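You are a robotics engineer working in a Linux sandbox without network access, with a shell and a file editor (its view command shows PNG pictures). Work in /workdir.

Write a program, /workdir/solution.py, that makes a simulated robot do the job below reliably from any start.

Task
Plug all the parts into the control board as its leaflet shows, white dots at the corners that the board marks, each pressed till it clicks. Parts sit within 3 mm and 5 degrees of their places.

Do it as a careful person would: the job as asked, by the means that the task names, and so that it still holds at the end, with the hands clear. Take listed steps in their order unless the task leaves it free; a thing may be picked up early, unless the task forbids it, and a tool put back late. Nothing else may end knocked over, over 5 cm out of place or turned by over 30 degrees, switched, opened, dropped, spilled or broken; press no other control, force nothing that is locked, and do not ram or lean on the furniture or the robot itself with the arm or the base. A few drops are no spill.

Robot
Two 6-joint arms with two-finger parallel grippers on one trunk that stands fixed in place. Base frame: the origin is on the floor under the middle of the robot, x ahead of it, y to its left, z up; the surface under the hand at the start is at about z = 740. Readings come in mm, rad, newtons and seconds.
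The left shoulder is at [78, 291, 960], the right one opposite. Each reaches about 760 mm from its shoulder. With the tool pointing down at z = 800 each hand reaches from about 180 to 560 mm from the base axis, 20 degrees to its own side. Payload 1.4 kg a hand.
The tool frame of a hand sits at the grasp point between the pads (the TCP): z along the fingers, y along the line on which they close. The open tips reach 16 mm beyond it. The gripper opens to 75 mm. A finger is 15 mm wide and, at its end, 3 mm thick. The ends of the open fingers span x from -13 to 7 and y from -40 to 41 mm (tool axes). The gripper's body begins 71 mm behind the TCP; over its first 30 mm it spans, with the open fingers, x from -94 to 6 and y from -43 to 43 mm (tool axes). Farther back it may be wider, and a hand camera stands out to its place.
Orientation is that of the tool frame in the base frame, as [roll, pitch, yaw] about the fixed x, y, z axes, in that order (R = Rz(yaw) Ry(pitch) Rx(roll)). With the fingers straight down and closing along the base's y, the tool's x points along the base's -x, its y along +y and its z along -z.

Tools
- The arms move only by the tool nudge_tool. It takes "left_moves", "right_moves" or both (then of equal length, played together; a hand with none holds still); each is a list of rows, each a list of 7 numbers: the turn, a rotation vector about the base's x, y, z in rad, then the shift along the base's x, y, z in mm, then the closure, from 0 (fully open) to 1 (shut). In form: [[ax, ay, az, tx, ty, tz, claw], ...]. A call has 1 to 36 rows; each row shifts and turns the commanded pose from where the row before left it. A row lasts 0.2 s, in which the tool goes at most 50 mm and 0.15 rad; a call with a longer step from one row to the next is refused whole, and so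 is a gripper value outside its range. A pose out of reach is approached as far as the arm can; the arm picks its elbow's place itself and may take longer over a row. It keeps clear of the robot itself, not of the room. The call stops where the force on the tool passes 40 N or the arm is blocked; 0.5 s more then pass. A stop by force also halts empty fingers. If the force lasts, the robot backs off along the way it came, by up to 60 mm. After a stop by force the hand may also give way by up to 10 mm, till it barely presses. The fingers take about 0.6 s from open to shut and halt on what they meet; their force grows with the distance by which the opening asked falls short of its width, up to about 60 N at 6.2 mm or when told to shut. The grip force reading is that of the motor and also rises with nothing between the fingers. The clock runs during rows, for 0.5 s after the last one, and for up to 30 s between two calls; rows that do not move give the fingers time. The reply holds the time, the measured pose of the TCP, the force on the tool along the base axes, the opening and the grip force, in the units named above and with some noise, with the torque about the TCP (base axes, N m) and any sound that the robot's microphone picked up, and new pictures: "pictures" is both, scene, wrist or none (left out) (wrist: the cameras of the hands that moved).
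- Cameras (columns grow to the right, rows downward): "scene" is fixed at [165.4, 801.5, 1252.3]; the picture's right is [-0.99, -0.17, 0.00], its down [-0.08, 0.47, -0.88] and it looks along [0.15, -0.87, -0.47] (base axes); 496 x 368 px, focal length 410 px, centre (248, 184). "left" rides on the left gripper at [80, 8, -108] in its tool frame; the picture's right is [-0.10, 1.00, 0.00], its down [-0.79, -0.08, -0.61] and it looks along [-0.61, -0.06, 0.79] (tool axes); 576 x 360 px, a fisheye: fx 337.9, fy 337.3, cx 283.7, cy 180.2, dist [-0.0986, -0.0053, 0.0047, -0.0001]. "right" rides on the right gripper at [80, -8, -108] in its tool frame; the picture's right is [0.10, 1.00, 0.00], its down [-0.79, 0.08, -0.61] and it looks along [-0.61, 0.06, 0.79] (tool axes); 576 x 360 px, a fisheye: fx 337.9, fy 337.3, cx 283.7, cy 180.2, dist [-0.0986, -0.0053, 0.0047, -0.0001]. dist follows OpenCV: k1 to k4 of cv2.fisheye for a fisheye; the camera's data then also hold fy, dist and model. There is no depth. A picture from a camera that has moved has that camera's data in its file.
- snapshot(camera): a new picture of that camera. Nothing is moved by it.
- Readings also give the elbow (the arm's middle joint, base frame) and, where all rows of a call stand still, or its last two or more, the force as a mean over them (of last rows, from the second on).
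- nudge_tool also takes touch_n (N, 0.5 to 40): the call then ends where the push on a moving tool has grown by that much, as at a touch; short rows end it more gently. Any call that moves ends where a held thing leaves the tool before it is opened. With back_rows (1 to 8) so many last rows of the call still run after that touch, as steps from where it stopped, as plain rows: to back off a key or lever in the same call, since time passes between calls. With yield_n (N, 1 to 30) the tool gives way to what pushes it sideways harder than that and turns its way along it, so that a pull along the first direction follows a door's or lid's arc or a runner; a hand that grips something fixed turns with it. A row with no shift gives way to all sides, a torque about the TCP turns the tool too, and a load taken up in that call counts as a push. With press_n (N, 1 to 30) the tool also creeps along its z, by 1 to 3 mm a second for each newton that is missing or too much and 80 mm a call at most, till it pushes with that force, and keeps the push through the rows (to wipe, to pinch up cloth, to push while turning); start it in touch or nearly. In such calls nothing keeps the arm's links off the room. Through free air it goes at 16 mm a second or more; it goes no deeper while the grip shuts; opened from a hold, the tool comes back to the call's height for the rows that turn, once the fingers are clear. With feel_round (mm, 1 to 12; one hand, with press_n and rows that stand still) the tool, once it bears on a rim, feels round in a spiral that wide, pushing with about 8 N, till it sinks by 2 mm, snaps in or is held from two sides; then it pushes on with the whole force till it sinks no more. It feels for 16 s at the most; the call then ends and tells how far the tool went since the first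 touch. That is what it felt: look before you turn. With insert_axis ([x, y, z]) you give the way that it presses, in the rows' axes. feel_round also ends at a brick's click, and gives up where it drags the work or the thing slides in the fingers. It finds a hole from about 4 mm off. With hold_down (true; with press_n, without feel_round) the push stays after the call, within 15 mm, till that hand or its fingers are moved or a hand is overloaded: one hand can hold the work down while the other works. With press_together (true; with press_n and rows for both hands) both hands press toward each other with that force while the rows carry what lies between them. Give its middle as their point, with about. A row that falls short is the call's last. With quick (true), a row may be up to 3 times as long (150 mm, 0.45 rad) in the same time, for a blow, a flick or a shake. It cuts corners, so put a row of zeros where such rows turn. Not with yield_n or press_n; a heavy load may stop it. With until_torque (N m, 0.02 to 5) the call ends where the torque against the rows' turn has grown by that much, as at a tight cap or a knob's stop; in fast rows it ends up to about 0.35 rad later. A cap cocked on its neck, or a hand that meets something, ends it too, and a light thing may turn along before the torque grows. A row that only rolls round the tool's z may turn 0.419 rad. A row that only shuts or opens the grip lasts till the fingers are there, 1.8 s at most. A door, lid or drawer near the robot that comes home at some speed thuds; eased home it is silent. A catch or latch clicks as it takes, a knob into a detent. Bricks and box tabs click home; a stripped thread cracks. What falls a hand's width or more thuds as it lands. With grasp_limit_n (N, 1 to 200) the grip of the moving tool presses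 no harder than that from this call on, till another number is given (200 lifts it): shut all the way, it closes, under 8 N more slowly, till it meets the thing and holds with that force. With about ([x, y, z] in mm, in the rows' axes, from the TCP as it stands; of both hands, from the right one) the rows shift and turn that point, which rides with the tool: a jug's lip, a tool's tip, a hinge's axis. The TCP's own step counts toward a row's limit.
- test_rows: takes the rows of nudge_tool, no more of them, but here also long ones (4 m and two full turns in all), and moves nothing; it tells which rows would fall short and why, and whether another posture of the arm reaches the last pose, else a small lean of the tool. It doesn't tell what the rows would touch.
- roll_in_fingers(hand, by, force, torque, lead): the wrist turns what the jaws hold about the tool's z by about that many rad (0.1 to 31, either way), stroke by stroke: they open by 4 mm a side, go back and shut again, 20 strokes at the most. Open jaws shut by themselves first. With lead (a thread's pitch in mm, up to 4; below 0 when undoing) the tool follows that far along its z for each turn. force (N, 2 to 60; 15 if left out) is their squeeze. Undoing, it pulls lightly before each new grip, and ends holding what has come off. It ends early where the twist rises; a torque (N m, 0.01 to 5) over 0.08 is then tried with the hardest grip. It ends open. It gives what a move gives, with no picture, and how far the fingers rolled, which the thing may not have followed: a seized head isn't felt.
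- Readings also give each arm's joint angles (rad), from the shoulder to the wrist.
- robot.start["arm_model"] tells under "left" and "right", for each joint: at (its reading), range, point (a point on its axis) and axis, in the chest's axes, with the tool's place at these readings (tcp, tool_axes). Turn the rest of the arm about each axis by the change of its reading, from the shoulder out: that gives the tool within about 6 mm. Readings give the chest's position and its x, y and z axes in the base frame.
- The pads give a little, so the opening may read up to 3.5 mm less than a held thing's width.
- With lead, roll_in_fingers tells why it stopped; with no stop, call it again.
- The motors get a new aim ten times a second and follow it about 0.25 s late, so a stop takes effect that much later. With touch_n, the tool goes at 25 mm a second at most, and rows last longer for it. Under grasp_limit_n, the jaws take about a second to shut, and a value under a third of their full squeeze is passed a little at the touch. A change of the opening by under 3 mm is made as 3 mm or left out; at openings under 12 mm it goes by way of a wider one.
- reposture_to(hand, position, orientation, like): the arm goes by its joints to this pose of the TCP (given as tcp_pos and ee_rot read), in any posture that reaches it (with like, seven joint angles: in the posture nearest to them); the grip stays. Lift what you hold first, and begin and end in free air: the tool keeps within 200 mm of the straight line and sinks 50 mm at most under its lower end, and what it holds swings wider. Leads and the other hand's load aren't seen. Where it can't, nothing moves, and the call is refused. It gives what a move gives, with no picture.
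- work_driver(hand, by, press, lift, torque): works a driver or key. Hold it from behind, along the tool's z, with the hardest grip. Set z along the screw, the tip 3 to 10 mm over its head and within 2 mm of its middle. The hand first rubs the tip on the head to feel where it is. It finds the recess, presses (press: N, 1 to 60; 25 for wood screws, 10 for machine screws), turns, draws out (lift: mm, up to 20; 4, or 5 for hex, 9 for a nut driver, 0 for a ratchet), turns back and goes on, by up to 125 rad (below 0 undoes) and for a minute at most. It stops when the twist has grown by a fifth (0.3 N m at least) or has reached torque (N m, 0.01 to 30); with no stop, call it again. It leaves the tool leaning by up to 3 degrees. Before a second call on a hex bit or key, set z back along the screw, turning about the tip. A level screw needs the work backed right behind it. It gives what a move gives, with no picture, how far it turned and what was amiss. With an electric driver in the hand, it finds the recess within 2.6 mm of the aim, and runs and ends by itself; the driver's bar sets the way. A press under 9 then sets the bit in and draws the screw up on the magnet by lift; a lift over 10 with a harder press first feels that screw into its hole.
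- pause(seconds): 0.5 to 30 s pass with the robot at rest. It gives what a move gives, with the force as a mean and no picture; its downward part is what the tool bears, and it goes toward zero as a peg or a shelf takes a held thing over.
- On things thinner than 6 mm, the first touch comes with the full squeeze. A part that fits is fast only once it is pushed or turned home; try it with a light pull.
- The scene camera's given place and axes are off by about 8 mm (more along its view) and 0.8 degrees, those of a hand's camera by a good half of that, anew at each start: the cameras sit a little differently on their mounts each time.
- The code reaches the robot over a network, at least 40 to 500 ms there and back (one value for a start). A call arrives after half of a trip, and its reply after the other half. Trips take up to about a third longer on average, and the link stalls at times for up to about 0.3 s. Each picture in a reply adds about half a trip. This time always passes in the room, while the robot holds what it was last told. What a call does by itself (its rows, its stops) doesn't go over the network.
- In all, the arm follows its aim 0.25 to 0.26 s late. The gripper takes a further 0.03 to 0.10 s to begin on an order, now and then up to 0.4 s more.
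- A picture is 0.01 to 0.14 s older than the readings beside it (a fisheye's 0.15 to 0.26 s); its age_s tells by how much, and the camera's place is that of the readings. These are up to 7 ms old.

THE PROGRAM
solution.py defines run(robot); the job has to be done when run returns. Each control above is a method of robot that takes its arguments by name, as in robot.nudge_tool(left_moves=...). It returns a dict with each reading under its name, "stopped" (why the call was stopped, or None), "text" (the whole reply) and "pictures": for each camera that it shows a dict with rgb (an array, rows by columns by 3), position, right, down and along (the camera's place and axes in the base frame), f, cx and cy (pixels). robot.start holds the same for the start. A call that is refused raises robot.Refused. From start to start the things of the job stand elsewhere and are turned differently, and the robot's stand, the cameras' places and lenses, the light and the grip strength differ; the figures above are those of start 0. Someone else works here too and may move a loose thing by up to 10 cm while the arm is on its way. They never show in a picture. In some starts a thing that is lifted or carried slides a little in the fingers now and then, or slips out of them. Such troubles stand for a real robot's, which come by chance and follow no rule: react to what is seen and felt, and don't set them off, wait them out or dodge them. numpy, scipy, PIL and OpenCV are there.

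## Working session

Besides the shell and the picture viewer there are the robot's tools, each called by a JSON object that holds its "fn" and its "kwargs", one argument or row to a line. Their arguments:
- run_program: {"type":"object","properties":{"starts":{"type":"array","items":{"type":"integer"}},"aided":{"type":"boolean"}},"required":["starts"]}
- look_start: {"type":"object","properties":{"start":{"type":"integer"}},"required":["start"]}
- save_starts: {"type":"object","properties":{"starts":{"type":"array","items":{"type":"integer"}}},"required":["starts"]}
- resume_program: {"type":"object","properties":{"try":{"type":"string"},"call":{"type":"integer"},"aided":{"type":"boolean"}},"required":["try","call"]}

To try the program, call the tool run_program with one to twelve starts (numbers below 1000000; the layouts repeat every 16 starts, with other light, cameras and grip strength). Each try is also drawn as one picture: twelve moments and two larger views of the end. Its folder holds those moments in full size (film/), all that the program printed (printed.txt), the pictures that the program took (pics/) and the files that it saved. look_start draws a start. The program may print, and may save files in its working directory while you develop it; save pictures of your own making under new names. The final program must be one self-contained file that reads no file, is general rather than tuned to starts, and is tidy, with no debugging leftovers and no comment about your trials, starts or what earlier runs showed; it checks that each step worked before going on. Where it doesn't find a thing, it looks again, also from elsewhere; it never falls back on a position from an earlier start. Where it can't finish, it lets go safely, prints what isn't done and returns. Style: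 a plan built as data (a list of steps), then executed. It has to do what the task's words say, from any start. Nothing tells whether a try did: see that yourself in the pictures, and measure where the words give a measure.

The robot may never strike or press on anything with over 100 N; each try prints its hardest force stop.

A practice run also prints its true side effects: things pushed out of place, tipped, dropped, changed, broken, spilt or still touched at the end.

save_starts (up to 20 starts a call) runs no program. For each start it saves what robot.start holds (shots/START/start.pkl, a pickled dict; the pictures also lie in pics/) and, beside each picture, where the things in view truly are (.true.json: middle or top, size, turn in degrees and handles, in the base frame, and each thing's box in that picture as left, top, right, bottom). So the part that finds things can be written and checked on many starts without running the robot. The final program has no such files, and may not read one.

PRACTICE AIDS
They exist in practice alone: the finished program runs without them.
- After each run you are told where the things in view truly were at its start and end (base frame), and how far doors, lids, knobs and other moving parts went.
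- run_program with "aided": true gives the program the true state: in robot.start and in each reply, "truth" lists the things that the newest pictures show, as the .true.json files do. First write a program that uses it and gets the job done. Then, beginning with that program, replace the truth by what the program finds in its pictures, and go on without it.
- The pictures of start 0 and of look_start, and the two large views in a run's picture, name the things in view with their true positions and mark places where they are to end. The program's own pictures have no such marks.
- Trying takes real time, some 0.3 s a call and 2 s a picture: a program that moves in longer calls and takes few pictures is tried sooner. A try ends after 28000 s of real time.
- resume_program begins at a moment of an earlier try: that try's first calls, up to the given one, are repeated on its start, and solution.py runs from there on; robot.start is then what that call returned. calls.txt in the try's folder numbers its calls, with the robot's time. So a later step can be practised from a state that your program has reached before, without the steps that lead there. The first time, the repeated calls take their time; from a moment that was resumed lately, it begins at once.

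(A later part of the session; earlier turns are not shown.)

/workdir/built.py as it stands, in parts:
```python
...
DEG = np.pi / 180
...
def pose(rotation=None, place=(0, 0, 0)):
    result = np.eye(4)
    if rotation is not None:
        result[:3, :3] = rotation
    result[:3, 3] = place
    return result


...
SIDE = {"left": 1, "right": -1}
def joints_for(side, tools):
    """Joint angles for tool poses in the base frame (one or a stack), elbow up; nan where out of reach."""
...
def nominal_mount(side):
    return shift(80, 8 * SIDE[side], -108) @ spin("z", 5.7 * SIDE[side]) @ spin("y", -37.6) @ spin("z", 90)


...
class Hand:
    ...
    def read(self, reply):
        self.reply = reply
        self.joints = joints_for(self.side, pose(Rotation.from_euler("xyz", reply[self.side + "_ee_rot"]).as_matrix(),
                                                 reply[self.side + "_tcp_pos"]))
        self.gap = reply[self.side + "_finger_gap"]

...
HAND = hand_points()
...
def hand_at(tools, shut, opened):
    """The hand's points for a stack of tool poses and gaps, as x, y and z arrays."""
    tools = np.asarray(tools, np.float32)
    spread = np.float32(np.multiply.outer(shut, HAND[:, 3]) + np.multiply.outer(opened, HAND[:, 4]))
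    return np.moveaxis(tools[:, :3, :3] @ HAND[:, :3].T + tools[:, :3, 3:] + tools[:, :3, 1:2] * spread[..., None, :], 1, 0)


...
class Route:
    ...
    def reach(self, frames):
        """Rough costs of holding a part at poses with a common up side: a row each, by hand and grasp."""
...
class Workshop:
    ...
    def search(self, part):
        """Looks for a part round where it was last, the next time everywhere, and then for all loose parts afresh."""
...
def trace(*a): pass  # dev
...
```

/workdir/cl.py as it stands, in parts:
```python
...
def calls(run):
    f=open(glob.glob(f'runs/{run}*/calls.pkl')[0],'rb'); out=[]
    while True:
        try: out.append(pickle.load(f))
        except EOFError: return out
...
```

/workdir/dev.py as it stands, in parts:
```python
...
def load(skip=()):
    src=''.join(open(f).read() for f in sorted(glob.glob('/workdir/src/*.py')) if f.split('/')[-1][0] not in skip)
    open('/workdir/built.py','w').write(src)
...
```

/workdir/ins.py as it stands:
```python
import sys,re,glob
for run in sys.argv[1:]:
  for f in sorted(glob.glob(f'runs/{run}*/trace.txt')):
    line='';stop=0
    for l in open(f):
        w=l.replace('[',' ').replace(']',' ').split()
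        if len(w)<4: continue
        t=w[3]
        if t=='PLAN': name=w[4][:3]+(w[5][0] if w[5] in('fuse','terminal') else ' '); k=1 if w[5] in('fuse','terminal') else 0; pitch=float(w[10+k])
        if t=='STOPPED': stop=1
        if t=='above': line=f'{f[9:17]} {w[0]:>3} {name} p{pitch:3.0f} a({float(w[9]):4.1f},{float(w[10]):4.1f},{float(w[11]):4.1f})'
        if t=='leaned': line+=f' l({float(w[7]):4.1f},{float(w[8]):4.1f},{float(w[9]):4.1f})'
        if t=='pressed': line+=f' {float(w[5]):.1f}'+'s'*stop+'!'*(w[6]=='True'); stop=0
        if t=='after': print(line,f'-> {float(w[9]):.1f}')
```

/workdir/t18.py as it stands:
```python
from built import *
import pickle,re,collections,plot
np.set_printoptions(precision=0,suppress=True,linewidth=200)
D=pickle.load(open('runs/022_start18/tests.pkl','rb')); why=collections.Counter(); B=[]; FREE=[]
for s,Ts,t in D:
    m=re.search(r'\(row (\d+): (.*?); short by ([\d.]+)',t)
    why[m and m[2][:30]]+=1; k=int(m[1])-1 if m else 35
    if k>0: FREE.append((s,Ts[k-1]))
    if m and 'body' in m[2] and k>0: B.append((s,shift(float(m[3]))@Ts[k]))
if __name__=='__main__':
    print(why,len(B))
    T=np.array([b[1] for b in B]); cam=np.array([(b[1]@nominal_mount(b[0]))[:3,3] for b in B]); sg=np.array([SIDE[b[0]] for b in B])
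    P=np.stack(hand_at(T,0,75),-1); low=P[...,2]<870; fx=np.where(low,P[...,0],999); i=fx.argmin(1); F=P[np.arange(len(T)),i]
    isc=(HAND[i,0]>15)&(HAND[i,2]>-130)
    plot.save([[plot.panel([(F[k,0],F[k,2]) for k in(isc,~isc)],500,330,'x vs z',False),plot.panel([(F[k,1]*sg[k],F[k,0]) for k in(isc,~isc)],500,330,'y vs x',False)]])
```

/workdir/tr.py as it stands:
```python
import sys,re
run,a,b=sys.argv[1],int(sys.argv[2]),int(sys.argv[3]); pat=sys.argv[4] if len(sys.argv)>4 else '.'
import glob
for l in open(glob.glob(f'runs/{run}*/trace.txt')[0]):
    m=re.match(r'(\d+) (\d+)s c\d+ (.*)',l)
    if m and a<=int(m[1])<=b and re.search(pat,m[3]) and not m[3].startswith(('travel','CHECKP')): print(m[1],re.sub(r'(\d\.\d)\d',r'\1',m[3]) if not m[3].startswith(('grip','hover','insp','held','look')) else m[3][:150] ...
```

```bash
cd /workdir; python3 ins.py 019 020_start17 020_start21 020_start24 | grep -E "rel|redf|oraf|gref" | cut -c1-150; python3 tr.py 020_start18 494 505 | cut -c1-200
```

```text
start1/t 288 rel  p -0 a(-0.7,-0.5, 7.8) l( 1.6,-0.1, 4.2) 2.5 -3.4! -> -1.2
start1/t 318 rel  p 55 a( 1.2,-1.4,11.8) l(-0.6,-0.9, 6.7) 7.2s -> 7.5
start1/t 326 rel  p 55 a(-3.4, 2.2, 8.1) l(-0.8,-0.3, 5.4) 3.4s -0.9s! -> -0.5
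start1/t 641 redf p 60 a( 1.0,-1.8, 9.2) l( 0.2,-0.3, 5.7) 0.9 0.2s! -> 0.6
start1/t 671 oraf p 55 a( 1.6,-1.1,12.4) l(-1.1,-0.1, 5.7) 2.6 3.3s -0.5s! -> -0.2
start1/t 698 gref p 55 a( 0.5, 2.3,13.4) l(-1.9, 0.7, 5.6) 0.5 -0.8s! -> 0.1
start3/t 199 rel  p 20 a(-0.6,-0.9,11.3) l( 4.5, 1.9, 6.5) 3.9 1.3 -1.6 5.8s 5.5s -> 6.5
start3/t 211 rel  p 20 a(-3.8,-2.1, 7.0) l(-4.3,-2.3, 5.5) 3.4 0.1 6.2s -> 6.7
start3/t 221 rel  p 20 a(-2.9,-1.1, 6.8) l(-3.3,-1.4, 5.3) 3.1 0.5 6.1s -> 6.6
start3/t 231 rel  p 20 a(-4.5,-1.4, 7.0) l(-4.8,-1.9, 5.4) 3.2 1.1 5.7s 5.6s 5.8s -> 6.7
start3/t 243 rel  p 20 a(-3.9,-1.0, 7.1) l(-3.8,-1.7, 5.7) 3.5 1.2 6.5s -> 6.7
start3/t 253 rel  p 20 a(-4.2,-1.7, 6.2) l(-4.1,-2.1, 4.5) 2.0 -0.5 5.0s 4.9s 4.8s -> 5.6
start3/t 265 rel  p 20 a( 0.7, 1.2, 7.8) l( 1.7, 1.8, 3.3) -1.7 -7.0! -> -1.5
start3/t 301 rel  p 55 a( 0.5, 0.6,12.6) l(-0.4, 0.5, 5.7) 6.0s -0.3s! -> 0.3
start3/t 502 redf p 55 a( 0.7, 0.2,12.5) l( 0.0, 0.2, 6.1) 5.6s -0.6s! -> -0.3
start3/t 528 oraf p 55 a(-1.4,-0.9,10.0) l( 0.2,-3.6, 7.3) 7.6s -> 8.2
start3/t 547 oraf p 50 a(-1.0,-0.5,10.2) l(-0.4,-0.4, 5.8) 4.8s -0.1s! -> 0.6
start3/t 575 gref p 55 a( 1.4, 0.3,11.2) l(-0.0, 0.0, 5.5) 1.3 1.3s -2.0s! -> -0.3
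start17/ 191 rel  p -0 a( 0.6,-0.1,12.3) l(-1.5, 0.7, 7.0) 6.2 -> 8.9
start17/ 198 rel  p -0 a( 0.3, 0.4,11.0) l( 1.7, 1.0, 5.8) 2.0 -2.9! -> -0.9
start17/ 225 rel  p 55 a( 0.9,-0.5,12.5) l(-1.1, 0.5, 6.4) 6.3s 3.8s -0.3s! -> 0.5
start17/ 507 redf p 55 a(-0.5,-0.1,11.7) l( 0.2,-0.5, 5.6) 0.8 -0.1s! -> 0.8
start17/ 533 oraf p 55 a(-0.3,-0.2,10.8) l(-0.0, 0.3, 6.2) 5.7s 4.2s -> 4.6
start17/ 543 oraf p 55 a( 0.5,-0.0, 9.6) l( 0.1,-0.2, 6.5) 5.4s 4.8s -> 5.7
start17/ 551 oraf p 55 a( 1.3, 0.0,10.1) l( 1.6, 1.5, 5.5) 0.9 -0.4s! -> 0.1
start17/ 578 gref p 55 a( 0.7, 0.3,11.4) l(-0.5, 0.9, 6.2) 5.5s 4.3s -> 4.7
start17/ 586 gref p 55 a(-0.0,-0.6, 9.7) l(-0.1, 0.5, 5.7) 2.0 3.2s 3.2s 3.2s 3.0s -> 3.9
start17/ 597 gref p 55 a( 2.3,-0.3,13.3) l(-0.1, 0.6, 5.8) 1.2 3.1s -0.7s! -> -0.1
start21/ 160 rel  p 55 a(-0.6,-0.8,13.0) l(-0.8,-0.3, 5.0) 1.1 -0.6s! -> 0.5
start21/ 187 rel  p 55 a(-0.2, 0.1,11.6) l(-1.6,-0.5, 5.7) 1.2 3.1s -0.7s! -> 0.7
start21/ 376 redf p 60 a( 0.4, 0.5,11.3) l(-0.1, 1.4, 5.4) 1.6 -0.6 -> 5.5
start21/ 387 redf p 60 a(10.7,11.3,21.6) l( 6.5,12.2, 7.2) -1.1 -5.3 1.6s 1.6s 1.8s -> 2.5
start21/ 400 redf p 60 a( 1.1,-0.7,11.1) l( 0.6,-0.1, 5.2) 1.5 -0.4 -> 4.7
start21/ 411 redf p 60 a(18.1,14.8,31.4) l( 7.9,16.1,12.5) -> 12.5
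start21/ 419 redf p 60 a(13.3,14.8,25.6) l( 5.1, 7.1, 8.6) -> 8.6
start21/ 427 redf p 60 a(17.7,16.7,27.6) l( 6.1,12.5,10.5) -> 10.5
start21/ 435 redf p 60 a(16.6,20.8,25.7) l( 7.8,16.5, 9.9) -> 9.9
start21/ 443 redf p 60 a(11.1,13.1,25.0) l( 3.4, 8.0, 8.5) -> 8.5
start21/ 451 redf p 60 a(12.6,14.4,24.3) l( 8.8,12.8, 8.4) -> 8.4
start21/ 459 redf p 60 a(10.5,18.0,22.9) l( 1.3,11.9, 9.4) -> 9.4
start21/ 498 redf p 60 a( 0.5,-0.0,13.2) l(-0.0, 0.0, 5.9) 1.6 -6.8! -> 0.3
start21/ 558 oraf p 55 a( 2.5, 3.6,11.8) l( 3.2, 6.0, 7.6) -> 7.6
start21/ 566 oraf p 55 a( 4.3, 7.6,15.7) l( 4.4, 7.4, 7.6) -> 7.6
start21/ 574 oraf p 55 a( 5.1, 6.8,14.8) l( 2.7, 5.0, 7.5) -> 7.5
start21/ 582 oraf p 55 a( 0.6, 1.8,12.4) l( 1.2, 1.9, 6.2) 3.8 -> 8.8
start21/ 592 oraf p 55 a(12.5,17.7,23.2) l( 6.5,12.6, 8.3) -> 8.3
start21/ 600 oraf p 55 a(11.7,16.7,22.9) l( 3.3, 4.2, 8.4) -> 8.4
start21/ 608 oraf p 55 a(12.1,17.8,20.8) l( 4.7, 6.8, 8.5) -> 8.5
start21/ 616 oraf p 55 a(10.9,10.2,20.9) l( 3.5, 9.8, 8.4) -> 8.4
start21/ 624 oraf p 55 a(11.1,11.1,20.5) l( 7.1, 9.6, 6.6) -1.2 -2.2 -2.2 -2.2 -> 55.8
start21/ 640 oraf p 55 a(26.1,35.6, 0.5) l(37.7,55.8,-0.2) -4.2 -1.0s -0.6s -1.6s -1.6s -> 0.4
start21/ 663 oraf p 55 a( 1.1,-0.6,11.3) l(-2.8,-0.3, 0.7) -1.1 -1.1 -1.1 -> 53.8
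start21/ 675 oraf p 55 a(68.2,64.0,74.2) l(55.8,50.3,43.5) -> 43.5
start21/ 683 oraf p 55 a(64.2,65.2,54.7) l(52.8,46.6,28.0) -> 28.0
start21/ 691 oraf p 55 a(49.0,80.3,48.7) l(47.0,51.2,26.9) -> 26.9
start21/ 699 oraf p 55 a(58.5,62.2,57.7) l(51.4,49.0,27.9) -> 27.9
start21/ 707 oraf p 55 a(65.6,60.3,56.8) l(53.0,46.7,32.1) -> 32.1
start21/ 715 oraf p 55 a(69.5,68.4,72.9) l(54.0,49.4,28.4) -> 28.4
start21/ 723 oraf p 55 a(59.7,67.8,56.1) l(50.1,48.6,31.7) -> 31.7
start21/ 731 oraf p 55 a(67.8,59.4,58.9) l(54.9,47.8,31.6) -> 31.6
start21/ 739 oraf p 55 a(60.6,64.1,57.2) l(50.1,51.0,45.1) -> 45.1
start24/ 190 rel  p 55 a( 0.3, 0.1,11.0) l(-1.5,-1.3, 4.9) 5.8s 3.3s -1.2s! -> 0.3
start24/ 225 rel  p 55 a(-0.3, 0.6,10.2) l(-0.8, 0.6, 5.6) 5.7s 4.5s -> 6.1
start24/ 235 rel  p 55 a(-0.3, 0.0,10.8) l(-1.1,-0.1, 5.3) 5.1s 3.5s 0.9s -1.5s! -> 0.2
start24/ 434 redf p 60 a( 0.4, 0.3,11.4) l( 0.3, 0.2, 6.2) 0.9 -0.4s! -> 0.7
start24/ 460 oraf p -0 a( 0.7, 0.5,12.3) l(-0.3,-0.5, 5.3) 2.5 -3.1! -> -0.4
start24/ 488 gref p 55 a( 0.1, 0.0,10.4) l(-1.1,-0.8, 5.4) 1.4 4.3s -> 5.5
start24/ 496 gref p 55 a( 0.4,-1.0,11.9) l(-0.3,-1.2, 5.1) 0.3 -1.0s! -> 0.2
494 miss r False 3 [0.0 -0.0 0.1 -0.3 0.0 0.1] [3.0 0.0 -3.0 4.7 -10.7 -2.2]
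494 look right 0.81 [0.96 0.21] [0.10 -0.62 1.66]
494 inspect orange fuse 0.49 0.89 [0.55 0.11] True
494 PLAN orange fuse right True 3.8 y -30.0 60.0 0 [14.4 0.0 25.0] [-126.7 -113.6 4.4]
495 miss r False 3 [0.0 -0.0 -0.2 0.3 -0.0 0.0] [28.9 23.7 -25.6 22.1 -18.3 -142.6]
495 look right 0.85 [1.43 0.24] [-0.08 0.26 0.79]
495 hover 0.44 0.88 [-0.00 -0.00 0.22 0.24 -0.12 -0.02]
496 miss r False 2 [-0.0 -0.1 -0.1 0.3 0.0 -0.0] [0.3 5.1 0.9 -6.1 -0.0 0.2]
496 down [0.5 0.1 -1.1]
497 closed 28.1 29.0
497 look right 0.82 [1.00 0.26] [-0.11 0.32 0.49]
497 held 0.88 [0.15 -0.15 -0.28 -0.40 0.23 0.93]
498 miss r True 0 [-0.0 -0.1 0.2 -0.8 -0.0 -0.0] [-0.0 -5.2 -0.4 5.6 -0.0 -0.0]
499 miss r False 3 [0.1 0.3 -0.5 0.9 -0.1 0.6] [5.6 -8.4 15.1 -66.3 -26.1 89.2]
499 look right 0.84 [2.33 0.23] [-0.14 -0.30 -0.05]
499 grip 0 [0.85 0.87 0.84] [504.04 475.47 480.40 504.04] 0.00 [-0.04 -1.64 3.31] [9.65 -2.44 5.07]
500 miss r False 2 [0.0 -0.0 -0.1 0.2 0.0 -0.1] [-0.0 1.9 0.2 -2.5 -0.0 -0.4]
500 above [0 0] [-0.0 0.0 0.0 -0.5 0.4 11.1]
501 miss r True 2 [-0.0 -0.5 -0.1 0.4 -0.9 0.1] [0.0 1.7 0.0 -1.5 -0.2 0.0]
501 entered [-0.2 -0.7 -0.7 2.0 -1.2 7.3]
502 leaned [-0.3 -0.3 -0.2 1.1 -1.1 5.9]
503 pressed 14 2.2 False [2.4 1.0 10.0]
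504 pressed 21 -5.8 True [2.1 0.3 16.9]
505 after [-0.1 0.0 -0.3 1.4 -0.6 -0.3]
```

```bash
cd /workdir; cat > t22.py <<'E'
from t18 import *
np.set_printoptions(precision=1,suppress=True,linewidth=200)
rows=[]
for s,T in B:
    M=nominal_mount(s); C=T@M
    P=np.stack(hand_at(T[None],75,75),-1)[0]; low=P[:,2]<870; 
    if not low.any(): continue
    i=np.where(low,P[:,0],999).argmin()
    kind='cam' if HAND[i,0]>15 and HAND[i,2]>-130 else 'tip' if HAND[i,2]>-60 else 'body' if HAND[i,2]>-100 else 'wrist'
    d=C[:3,:3].T@(-1,0,0); d[0]*=SIDE[s]
    rows.append((kind,P[i,0],P[i,2],C[0,3],C[2,3],C[1,3]*SIDE[s],*d))
import collections
print(collections.Counter(r[0] for r in rows))
for k in('tip','body','wrist','cam'):
    a=np.array([r[1:] for r in rows if r[0]==k])
    if len(a): print(k,np.percentile(a[:,0],[5,25,50,75,95]),np.percentile(a[:,1],[5,50,95]))
a=np.array([r[1:] for r in rows if r[0]=='cam']); 
k=(a[:,3]<850)&(a[:,3]>770); print(k.sum(),np.percentile(a[k,4],[0,50,100]))
b=a[k]; 
def f(p): return b[:,2]-(np.maximum(b[:,5:8]*p[:3],-b[:,5:8]*p[3:6]).sum(1))-p[6]
r=least_squares(f,[15,15,15,15,15,15,160],loss='soft_l1'); print(r.x,np.percentile(f(r.x),[5,25,50,75,95]))
print(np.percentile(b[:,5:8],[0,5,50,95,100],axis=0))
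E
python3 t22.py; grep -n "did not get round\|did not grip" runs/020*/trace.txt runs/019*/trace.txt | cut -c6-90
```

```text
Counter({'cam': 348, 'tip': 209, 'wrist': 83})
tip [153.4 159.8 162.5 165.  188.9] [768.8 866.3 869.6]
wrist [108.2 120.3 131.  157.1 171.8] [783.3 846.5 866.4]
cam [ 86.1 133.8 156.4 164.6 171.4] [727.6 819.1 867.3]
209 [-130.1  190.3  524.2]
[ 11.2  18.8 -21.3  10.7   7.5  24.7 163.8] [-34.2  -1.    0.1   0.9   1.6]
[[-1.  -0.9 -1. ]
 [-0.8 -0.8 -1. ]
 [-0.2 -0.3 -0.8]
 [ 0.7  0.1 -0.4]
 [ 0.9  0.2 -0.2]]
020_start17/trace.txt:108:39 175s c55 TROUBLE the fingers did not grip the part as pl
020_start18/trace.txt:211:82 347s c88 TROUBLE the fingers did not grip the part as pl
020_start18/trace.txt:312:127 493s c115 TROUBLE the fingers did not grip the part as 
020_start18/trace.txt:327:132 515s c120 TROUBLE the fingers did not get round the par
020_start18/trace.txt:343:139 544s c124 TROUBLE the fingers did not grip the part as 
020_start18/trace.txt:358:144 566s c129 TROUBLE the fingers did not get round the par
020_start18/trace.txt:429:175 670s c143 TROUBLE the fingers did not get round the par
020_start18/trace.txt:442:179 684s c145 TROUBLE the fingers did not get round the par
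020_start18/trace.txt:562:239 842s c163 TROUBLE the fingers did not get round the par
020_start18/trace.txt:575:243 865s c171 TROUBLE the fingers did not get round the par
020_start18/trace.txt:614:259 940s c185 TROUBLE the fingers did not get round the par
020_start18/trace.txt:627:263 960s c189 TROUBLE the fingers did not get round the par
020_start18/trace.txt:640:267 986s c195 TROUBLE the fingers did not get round the par
020_start18/trace.txt:653:272 1012s c201 TROUBLE the fingers did not get round the pa
020_start18/trace.txt:1305:563 1996s c344 TROUBLE the fingers did not get round the p
020_start18/trace.txt:1318:568 2017s c348 TROUBLE the fingers did not get round the p
020_start21/trace.txt:79:24 131s c47 TROUBLE the fingers did not get round the part
020_start21/trace.txt:1016:470 1334s c207 TROUBLE the fingers did not get round the p
020_start21/trace.txt:1029:474 1349s c210 TROUBLE the fingers did not get round the p
020_start21/trace.txt:1042:478 1362s c212 TROUBLE the fingers did not get round the p
020_start21/trace.txt:1113:509 1470s c230 TROUBLE the fingers did not get round the p
020_start21/trace.txt:1126:513 1485s c235 TROUBLE the fingers did not get round the p
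020_start21/trace.txt:1139:518 1506s c239 TROUBLE the fingers did not get round the p
020_start21/trace.txt:1152:522 1524s c244 TROUBLE the fingers did not get round the p
020_start21/trace.txt:1167:527 1543s c248 TROUBLE the fingers did not get round the p
020_start21/trace.txt:1182:532 1558s c251 TROUBLE the fingers did not get round the p
020_start23/trace.txt:148:57 216s c60 TROUBLE the fingers did not grip the part as pl
020_start24/trace.txt:466:202 682s c120 TROUBLE the fingers did not get round the par
019_start1/trace.txt:140:90 269s c58 TROUBLE the fingers did not get round the part
019_start1/trace.txt:150:96 289s c63 TROUBLE the fingers did not grip the part as pla
019_start1/trace.txt:161:102 315s c69 TROUBLE the fingers did not get round the part
019_start1/trace.txt:176:112 350s c73 TROUBLE the fingers did not get round the part
019_start1/trace.txt:230:149 457s c87 TROUBLE the fingers did not get round the part
019_start1/trace.txt:256:165 506s c95 TROUBLE the fingers did not grip the part as pl
019_start1/trace.txt:330:217 654s c114 TROUBLE the fingers did not get round the part
019_start1/trace.txt:718:478 1471s c213 TROUBLE the fingers did not get round the par
019_start1/trace.txt:1076:713 2234s c322 TROUBLE the fingers did not get round the pa
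019_start3/trace.txt:57:24 129s c51 TROUBLE the fingers did not get round the part
019_start3/trace.txt:131:70 266s c73 TROUBLE the fingers did not get round the part
019_start3/trace.txt:164:90 324s c83 TROUBLE the fingers did not get round the part
019_start3/trace.txt:173:94 337s c88 TROUBLE the fingers did not get round the part
019_start3/trace.txt:182:98 352s c92 TROUBLE the fingers did not get round the part
019_start3/trace.txt:224:124 440s c106 TROUBLE the fingers did not get round the part
019_start3/trace.txt:442:280 783s c143 TROUBLE the fingers did not get round the part
019_start3/trace.txt:612:391 1099s c189 TROUBLE the fingers did not get round the par
019_start3/trace.txt:643:411 1170s c210 TROUBLE the fingers did not get round the par
019_start3/trace.txt:699:448 1272s c224 TROUBLE the fingers did not get round the par
```

```bash
cd /workdir; cat > fp.py <<'E'
import sys,glob
for run in sys.argv[1:]:
  for f in sorted(glob.glob(f'runs/{run}*/trace.txt')):
    rep=open(f.replace('trace','replies')).read().split('\n#')
    for l in open(f):
        w=l.replace('[',' ').replace(']',' ').split()
        if len(w)<4: continue
        t=w[3]
        if t=='PLAN':
            k=1 if w[5] in('fuse','terminal') else 0; n0=int(w[0])
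            line=f'{f[9:17]} {w[0]:>3} {w[4][:3]}{w[5][0]*k} {w[5+k][0]} {w[8+k]} p{float(w[9+k]):.0f} sk{w[11+k]} at({float(w[-3]):.0f},{float(w[-2]):.0f},{float(w[-1]):.0f})'; ds=[]
        if t=='hover': line+=f' h{w[4]},{w[5]}'
        if t=='down': ds.append('('+','.join(w[4:7])+')')
        if t=='closed': ds.append(f'gap {w[4]}/{w[5]}')
        if t=='TROUBLE' and 'fingers did' in l: print(line,' '.join(ds[:1]+ds[1:][-2:]),'CLIP'*any('out of reach' in r for r in rep[n0:int(w[0])]))
E
python3 fp.py 020
```

```text
start17/  35 dri l y p50 sk0 at(-121,-16,8) h0.31,0.79 (-1.09,0.17,-0.05) gap 21.40/14.30 
start18/  78 dri r y p50 sk0 at(-123,-108,8) h0.29,0.83 (-0.01,-0.17,0.51) gap 21.50/14.30 
start18/ 123 dri r y p50 sk0 at(-65,-142,8) h0.25,0.76 (-0.43,-1.02,0.55) gap 21.70/14.30 
start18/ 130 dri l y p50 sk0 at(-65,-146,8) h0.24,0.75 (-12.99,-3.52,-7.11) CLIP
start18/ 135 dri r y p50 sk0 at(-65,-146,8) h0.25,0.77 (0.40,0.45,0.44) gap 21.50/14.30 
start18/ 142 dri l y p50 sk0 at(-65,-148,8) h0.27,0.79 (-39.68,-2.11,-26.59) CLIP
start18/ 173 reg l y p15 sk0 at(-55,240,10) h0.59,0.87 (-15.85,3.28,-48.14) 
start18/ 177 reg l y p35 sk0 at(-55,240,10) h0.60,0.86 (-31.81,3.34,-38.01) 
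start18/ 237 rel l y p25 sk0 at(115,45,8) h0.75,0.93 (-24.63,-0.92,-43.56) 
start18/ 241 rel l z p-9 sk0 at(-191,293,7) h0.59,0.85 (5.16,-2.52,-49.60) 
start18/ 257 rel l y p-30 sk0 at(-130,85,8) h0.27,0.90 (26.10,-2.30,-41.49) 
start18/ 261 rel l y p-30 sk0 at(-130,85,8) h0.27,0.90 (28.60,-4.01,-40.91) 
start18/ 265 rel l y p-30 sk0 at(-130,85,8) h0.26,0.89 (14.41,26.62,-9.63) 
start18/ 269 rel l y p50 sk0 at(-131,84,8) h0.00,0.95 (-40.02,4.79,-29.36) 
start18/ 561 gref l y p-5 sk0 at(-95,201,4) h0.73,0.88 (-22.11,49.11,-32.50) 
start18/ 565 gref l y p5 sk0 at(-95,201,4) h0.68,0.90 (33.85,-61.66,-88.24) CLIP
start21/  21 pro r x p-30 sk0 at(100,154,9) h0.27,0.85 (-1.48,0.44,0.01) (-5.85,-2.65,6.79) 
start21/ 468 redf r y p-30 sk0 at(-118,20,4) h0.32,0.89 (-2.27,-11.29,-17.88) 
start21/ 472 redf r y p-30 sk0 at(-118,20,4) h0.30,0.88 (-1.64,-10.21,-16.09) 
start21/ 476 redf r y p-5 sk0 at(-118,20,4) h0.68,0.91 (-8.46,-8.76,-11.81) 
start21/ 507 oraf r z p5 sk0 at(36,-138,4) h0.51,0.90 (-12.48,-5.20,-9.25) 
start21/ 511 oraf r z p5 sk0 at(36,-137,4) h0.62,0.90 (-14.43,-2.40,-6.61) 
start21/ 515 oraf r z p-10 sk0 at(36,-137,4) h0.51,0.89 (8.99,1.69,-4.10) 
start21/ 520 oraf r z p5 sk0 at(36,-138,4) h0.40,0.91 (-9.35,-1.67,-4.43) 
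start21/ 524 oraf r z p-10 sk0 at(36,-138,4) h0.51,0.91 (7.95,1.20,-3.32) (6.58,-3.26,-1.19) 
start21/ 529 oraf r z p-30 sk0 at(36,-138,4) h0.69,0.90 (4.40,0.41,-0.30) (5.30,2.79,-0.68) 
start23/  53 dri l y p50 sk0 at(-129,45,8) h0.36,0.69 (-0.62,1.78,0.69) gap 21.80/14.30 
start24/ 199 rel l z p20 sk0 at(-39,-135,8) h0.64,0.83 (-4.53,1.37,-5.60) (-4.28,1.36,-5.56) 
```

```bash
cd /workdir; cat > t23.py <<'E'
from built import *
import pickle,sys,re,glob
np.set_printoptions(precision=0,suppress=True,linewidth=200)
for d in sorted(glob.glob('runs/020*')+glob.glob('runs/019*')):
    rep=('\n'+open(d+'/replies.txt').read()).split('\n#')
    f=open(d+'/calls.pkl','rb'); C=[]
    try:
        while 1: C.append(pickle.load(f))
    except EOFError: pass
    for n in range(1,len(C)):
        m=re.search(r'(\w+) hand out of reach.*?\(row (\d+): (.*?); short by ([\d.]+)',rep[n])
        if m:
            s=m[1]; r=C[n][2]; T=pose(Rotation.from_euler('xyz',r[s+'_ee_rot']).as_matrix(),r[s+'_tcp_pos']); P=np.stack(hand_at(T[None],75,75),-1)[0]; k=np.where(P[:,2]<870,P[:,0],999).argmin()
            print(d[9:],n,s[0],'row',m[2],'/',len(C[n][1][s+'_moves']),m[3][:22],m[4],'tcp',T[:3,3],'j',joints_for(s,T)/DEG,'near',P[k],HAND[k,:3])
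E
python3 t23.py | awk 'NR<=24'
```

```text
start1 675 l row 2 / 4 the arm would meet the 7.0 tcp [407. 133. 789.] j [-34.  23. 143. -33.  25. -23.] near [254. 117. 777.] [ 105.  -18. -112.]
start1 676 l row 4 / 7 the arm would meet the 26.0 tcp [407. 133. 785.] j [-34.  24. 143. -33.  25. -22.] near [254. 117. 774.] [ 105.  -18. -112.]
start17 537 l row 4 / 6 the arm would meet the 8.0 tcp [406. 134. 790.] j [-33.  23. 144. -35.  24. -22.] near [253. 120. 777.] [ 105.  -18. -112.]
start17 547 l row 4 / 6 the arm would meet the 12.0 tcp [405. 133. 791.] j [-34.  23. 145. -36.  24. -22.] near [252. 119. 776.] [ 105.  -18. -112.]
start17 555 l row 2 / 4 the arm would meet the 6.0 tcp [406. 133. 786.] j [-34.  24. 143. -34.  25. -21.] near [252. 120. 774.] [ 105.  -18. -112.]
start17 582 l row 4 / 6 the arm would meet the 18.0 tcp [407. 171. 791.] j [-27.  21. 149. -41.  20. -17.] near [254. 156. 775.] [ 105.  -18. -112.]
start17 590 l row 2 / 4 the arm would meet the 15.0 tcp [408. 171. 790.] j [-27.  21. 148. -38.  20. -16.] near [254. 158. 777.] [ 105.  -18. -112.]
start17 591 l row 4 / 7 the arm would meet the 28.0 tcp [408. 170. 790.] j [-27.  21. 148. -38.  20. -16.] near [254. 157. 777.] [ 105.  -18. -112.]
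start17 592 l row 4 / 8 the arm would meet the 28.0 tcp [408. 171. 790.] j [-27.  21. 148. -38.  20. -16.] near [254. 158. 777.] [ 105.  -18. -112.]
start17 593 l row 4 / 8 the arm would meet the 25.0 tcp [407. 171. 790.] j [-27.  21. 148. -38.  20. -16.] near [254. 158. 777.] [ 105.  -18. -112.]
start17 601 l row 2 / 4 the arm would meet the 18.0 tcp [408. 171. 790.] j [-27.  21. 149. -39.  20. -17.] near [254. 157. 777.] [ 105.  -18. -112.]
start17 602 l row 4 / 7 the arm would meet the 27.0 tcp [407. 170. 787.] j [-27.  22. 148. -38.  20. -17.] near [254. 157. 775.] [ 105.  -18. -112.]
start18 131 l row 10 / 13 the arm would meet the 11.0 tcp [ 322. -180.  804.] j [-71.  55.  72.  29.  45. -61.] near [ 169. -196.  798.] [ 105.  -18. -112.]
start18 144 l row 2 / 10 the arm would meet the 4.0 tcp [ 327. -187.  819.] j [-71.  54.  71.  28.  45. -61.] near [ 174. -205.  811.] [ 105.  -18. -112.]
start18 531 l row 1 / 4 the arm would meet the 7.0 tcp [349.  57. 801.] j [-52.  21. 142. -25.  38. -39.] near [196.  39. 783.] [ 105.  -18. -112.]
start18 532 l row 1 / 4 the arm would meet the 18.0 tcp [349.  57. 801.] j [-52.  21. 142. -25.  38. -39.] near [196.  39. 783.] [ 105.  -18. -112.]
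start18 568 l row 1 / 20 joint 6 at its end (1  22.0 tcp [368. 114. 852.] j [ -33.   19.  111.   48.   18. -117.] near [314. 109. 865.] [  6.  12. -24.]
start18 569 l row 1 / 9 joint 6 at its end (1  21.0 tcp [376. 112. 859.] j [ -33.   20.  108.   50.   19. -117.] near [326. 108. 866.] [  6.   9. -18.]
start21 380 r row 1 / 4 the arm would meet the 4.0 tcp [345. -50. 798.] j [ 56.  25. 143. -33. -43.  36.] near [194. -36. 767.] [ 105.   18. -112.]
start21 392 r row 2 / 4 the arm would meet the 21.0 tcp [353. -43. 800.] j [ 55.  26. 143. -39. -43.  36.] near [202.  -9. 852.] [  30.   43. -155.]
start21 393 r row 4 / 8 the arm would meet the 12.0 tcp [353. -43. 800.] j [ 55.  26. 143. -39. -42.  36.] near [202.  -9. 852.] [  30.   43. -155.]
start21 394 r row 4 / 8 the arm would meet the 12.0 tcp [354. -43. 800.] j [ 55.  26. 143. -38. -42.  36.] near [202. -10. 853.] [  30.   43. -155.]
start21 404 r row 1 / 4 the arm would meet the 8.0 tcp [345. -50. 799.] j [ 56.  24. 143. -32. -43.  36.] near [194. -36. 768.] [ 105.   18. -112.]
start21 585 r row 2 / 4 the arm would meet the 22.0 tcp [348. -10. 800.] j [ 58.  28. 130. -16. -44.  41.] near [196.   3. 777.] [ 105.   18. -112.]
```

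```bash
cd /workdir; cat ed.py; grep -n "slack\|nan" src/*.py | cut -c1-140; python3 - <<'E'
import pickle
D=pickle.load(open('runs/022_start18/tests.pkl','rb'))
print(set(t[:150] for s,Ts,t in D if 'short by' not in t)); print([t for s,Ts,t in D if 'short by' in t][0][:500])
E
grep -m3 -B1 -A3 "out of reach" runs/020_start18/replies.txt | cut -c1-250 | head -8
```

```text
def sub(f,*pairs):
    s=open(f).read()
    for a,b in zip(pairs[::2],pairs[1::2]):
        assert s.count(a)==1,(f,a,s.count(a)); s=s.replace(a,b)
    open(f,'w').write(s)
def cut(f,a,b,new):
    s=open(f).read(); i=s.index(a); j=s.index(b,i) if b else len(s); open(f,'w').write(s[:i]+new+s[j:])
src/f_kin.py:16:    """Joint angles for tool poses in the base frame (one or a stack), elbow up; nan where out of reach."""
src/f_kin.py:27:    bend = np.arccos(np.where(np.abs(bend) < 1, bend, np.nan))
src/f_kin.py:34:def slack(side, tools):
src/f_kin.py:37:    return np.nan_to_num(np.minimum(joints - JOINT_LOW, JOINT_HIGH - joints).min(-1), nan=-1)
src/h_plan.py:161:    room = np.nan_to_num(np.minimum(joints - JOINT_LOW, JOINT_HIGH - joints).min(-1), nan=-1)
src/h_plan.py:163:            + np.interp(np.nan_to_num(joints[..., 2]), (0.45, 0.9), (1.5, 0)))
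{'every row is in reach'}
left hand would fall short: row 28, 29, 30, 31, 32, 33, 34, 35 (row 28: joint 6 at its end (1 is at the shoulder); short by 10.0 mm and 0.0 rad; no clear posture reaches the last pose from here; it does with the tool turned by [-0.332, 0.401, 0.0] rad about the base axes)
left_elbow: [138.0, 77.0, 1112.0]
left hand out of reach, approached as far as the arm can: row 10 (row 10: the arm would meet the robot's body; short by 11.0 mm and 0.017 rad)
right_tcp_pos: [300.3, -400.2, 1031.5]
right_ee_rot: [-3.131, 1.227, 2.712]
right_wrist_force: [1.3, 0.6, -0.8]
--
left_elbow: [137.0, 80.0, 1114.9]
left hand out of reach, approached as far as the arm can: row 2 (row 2: the arm would meet the robot's body; short by 4.0 mm and 0.0 rad)
```

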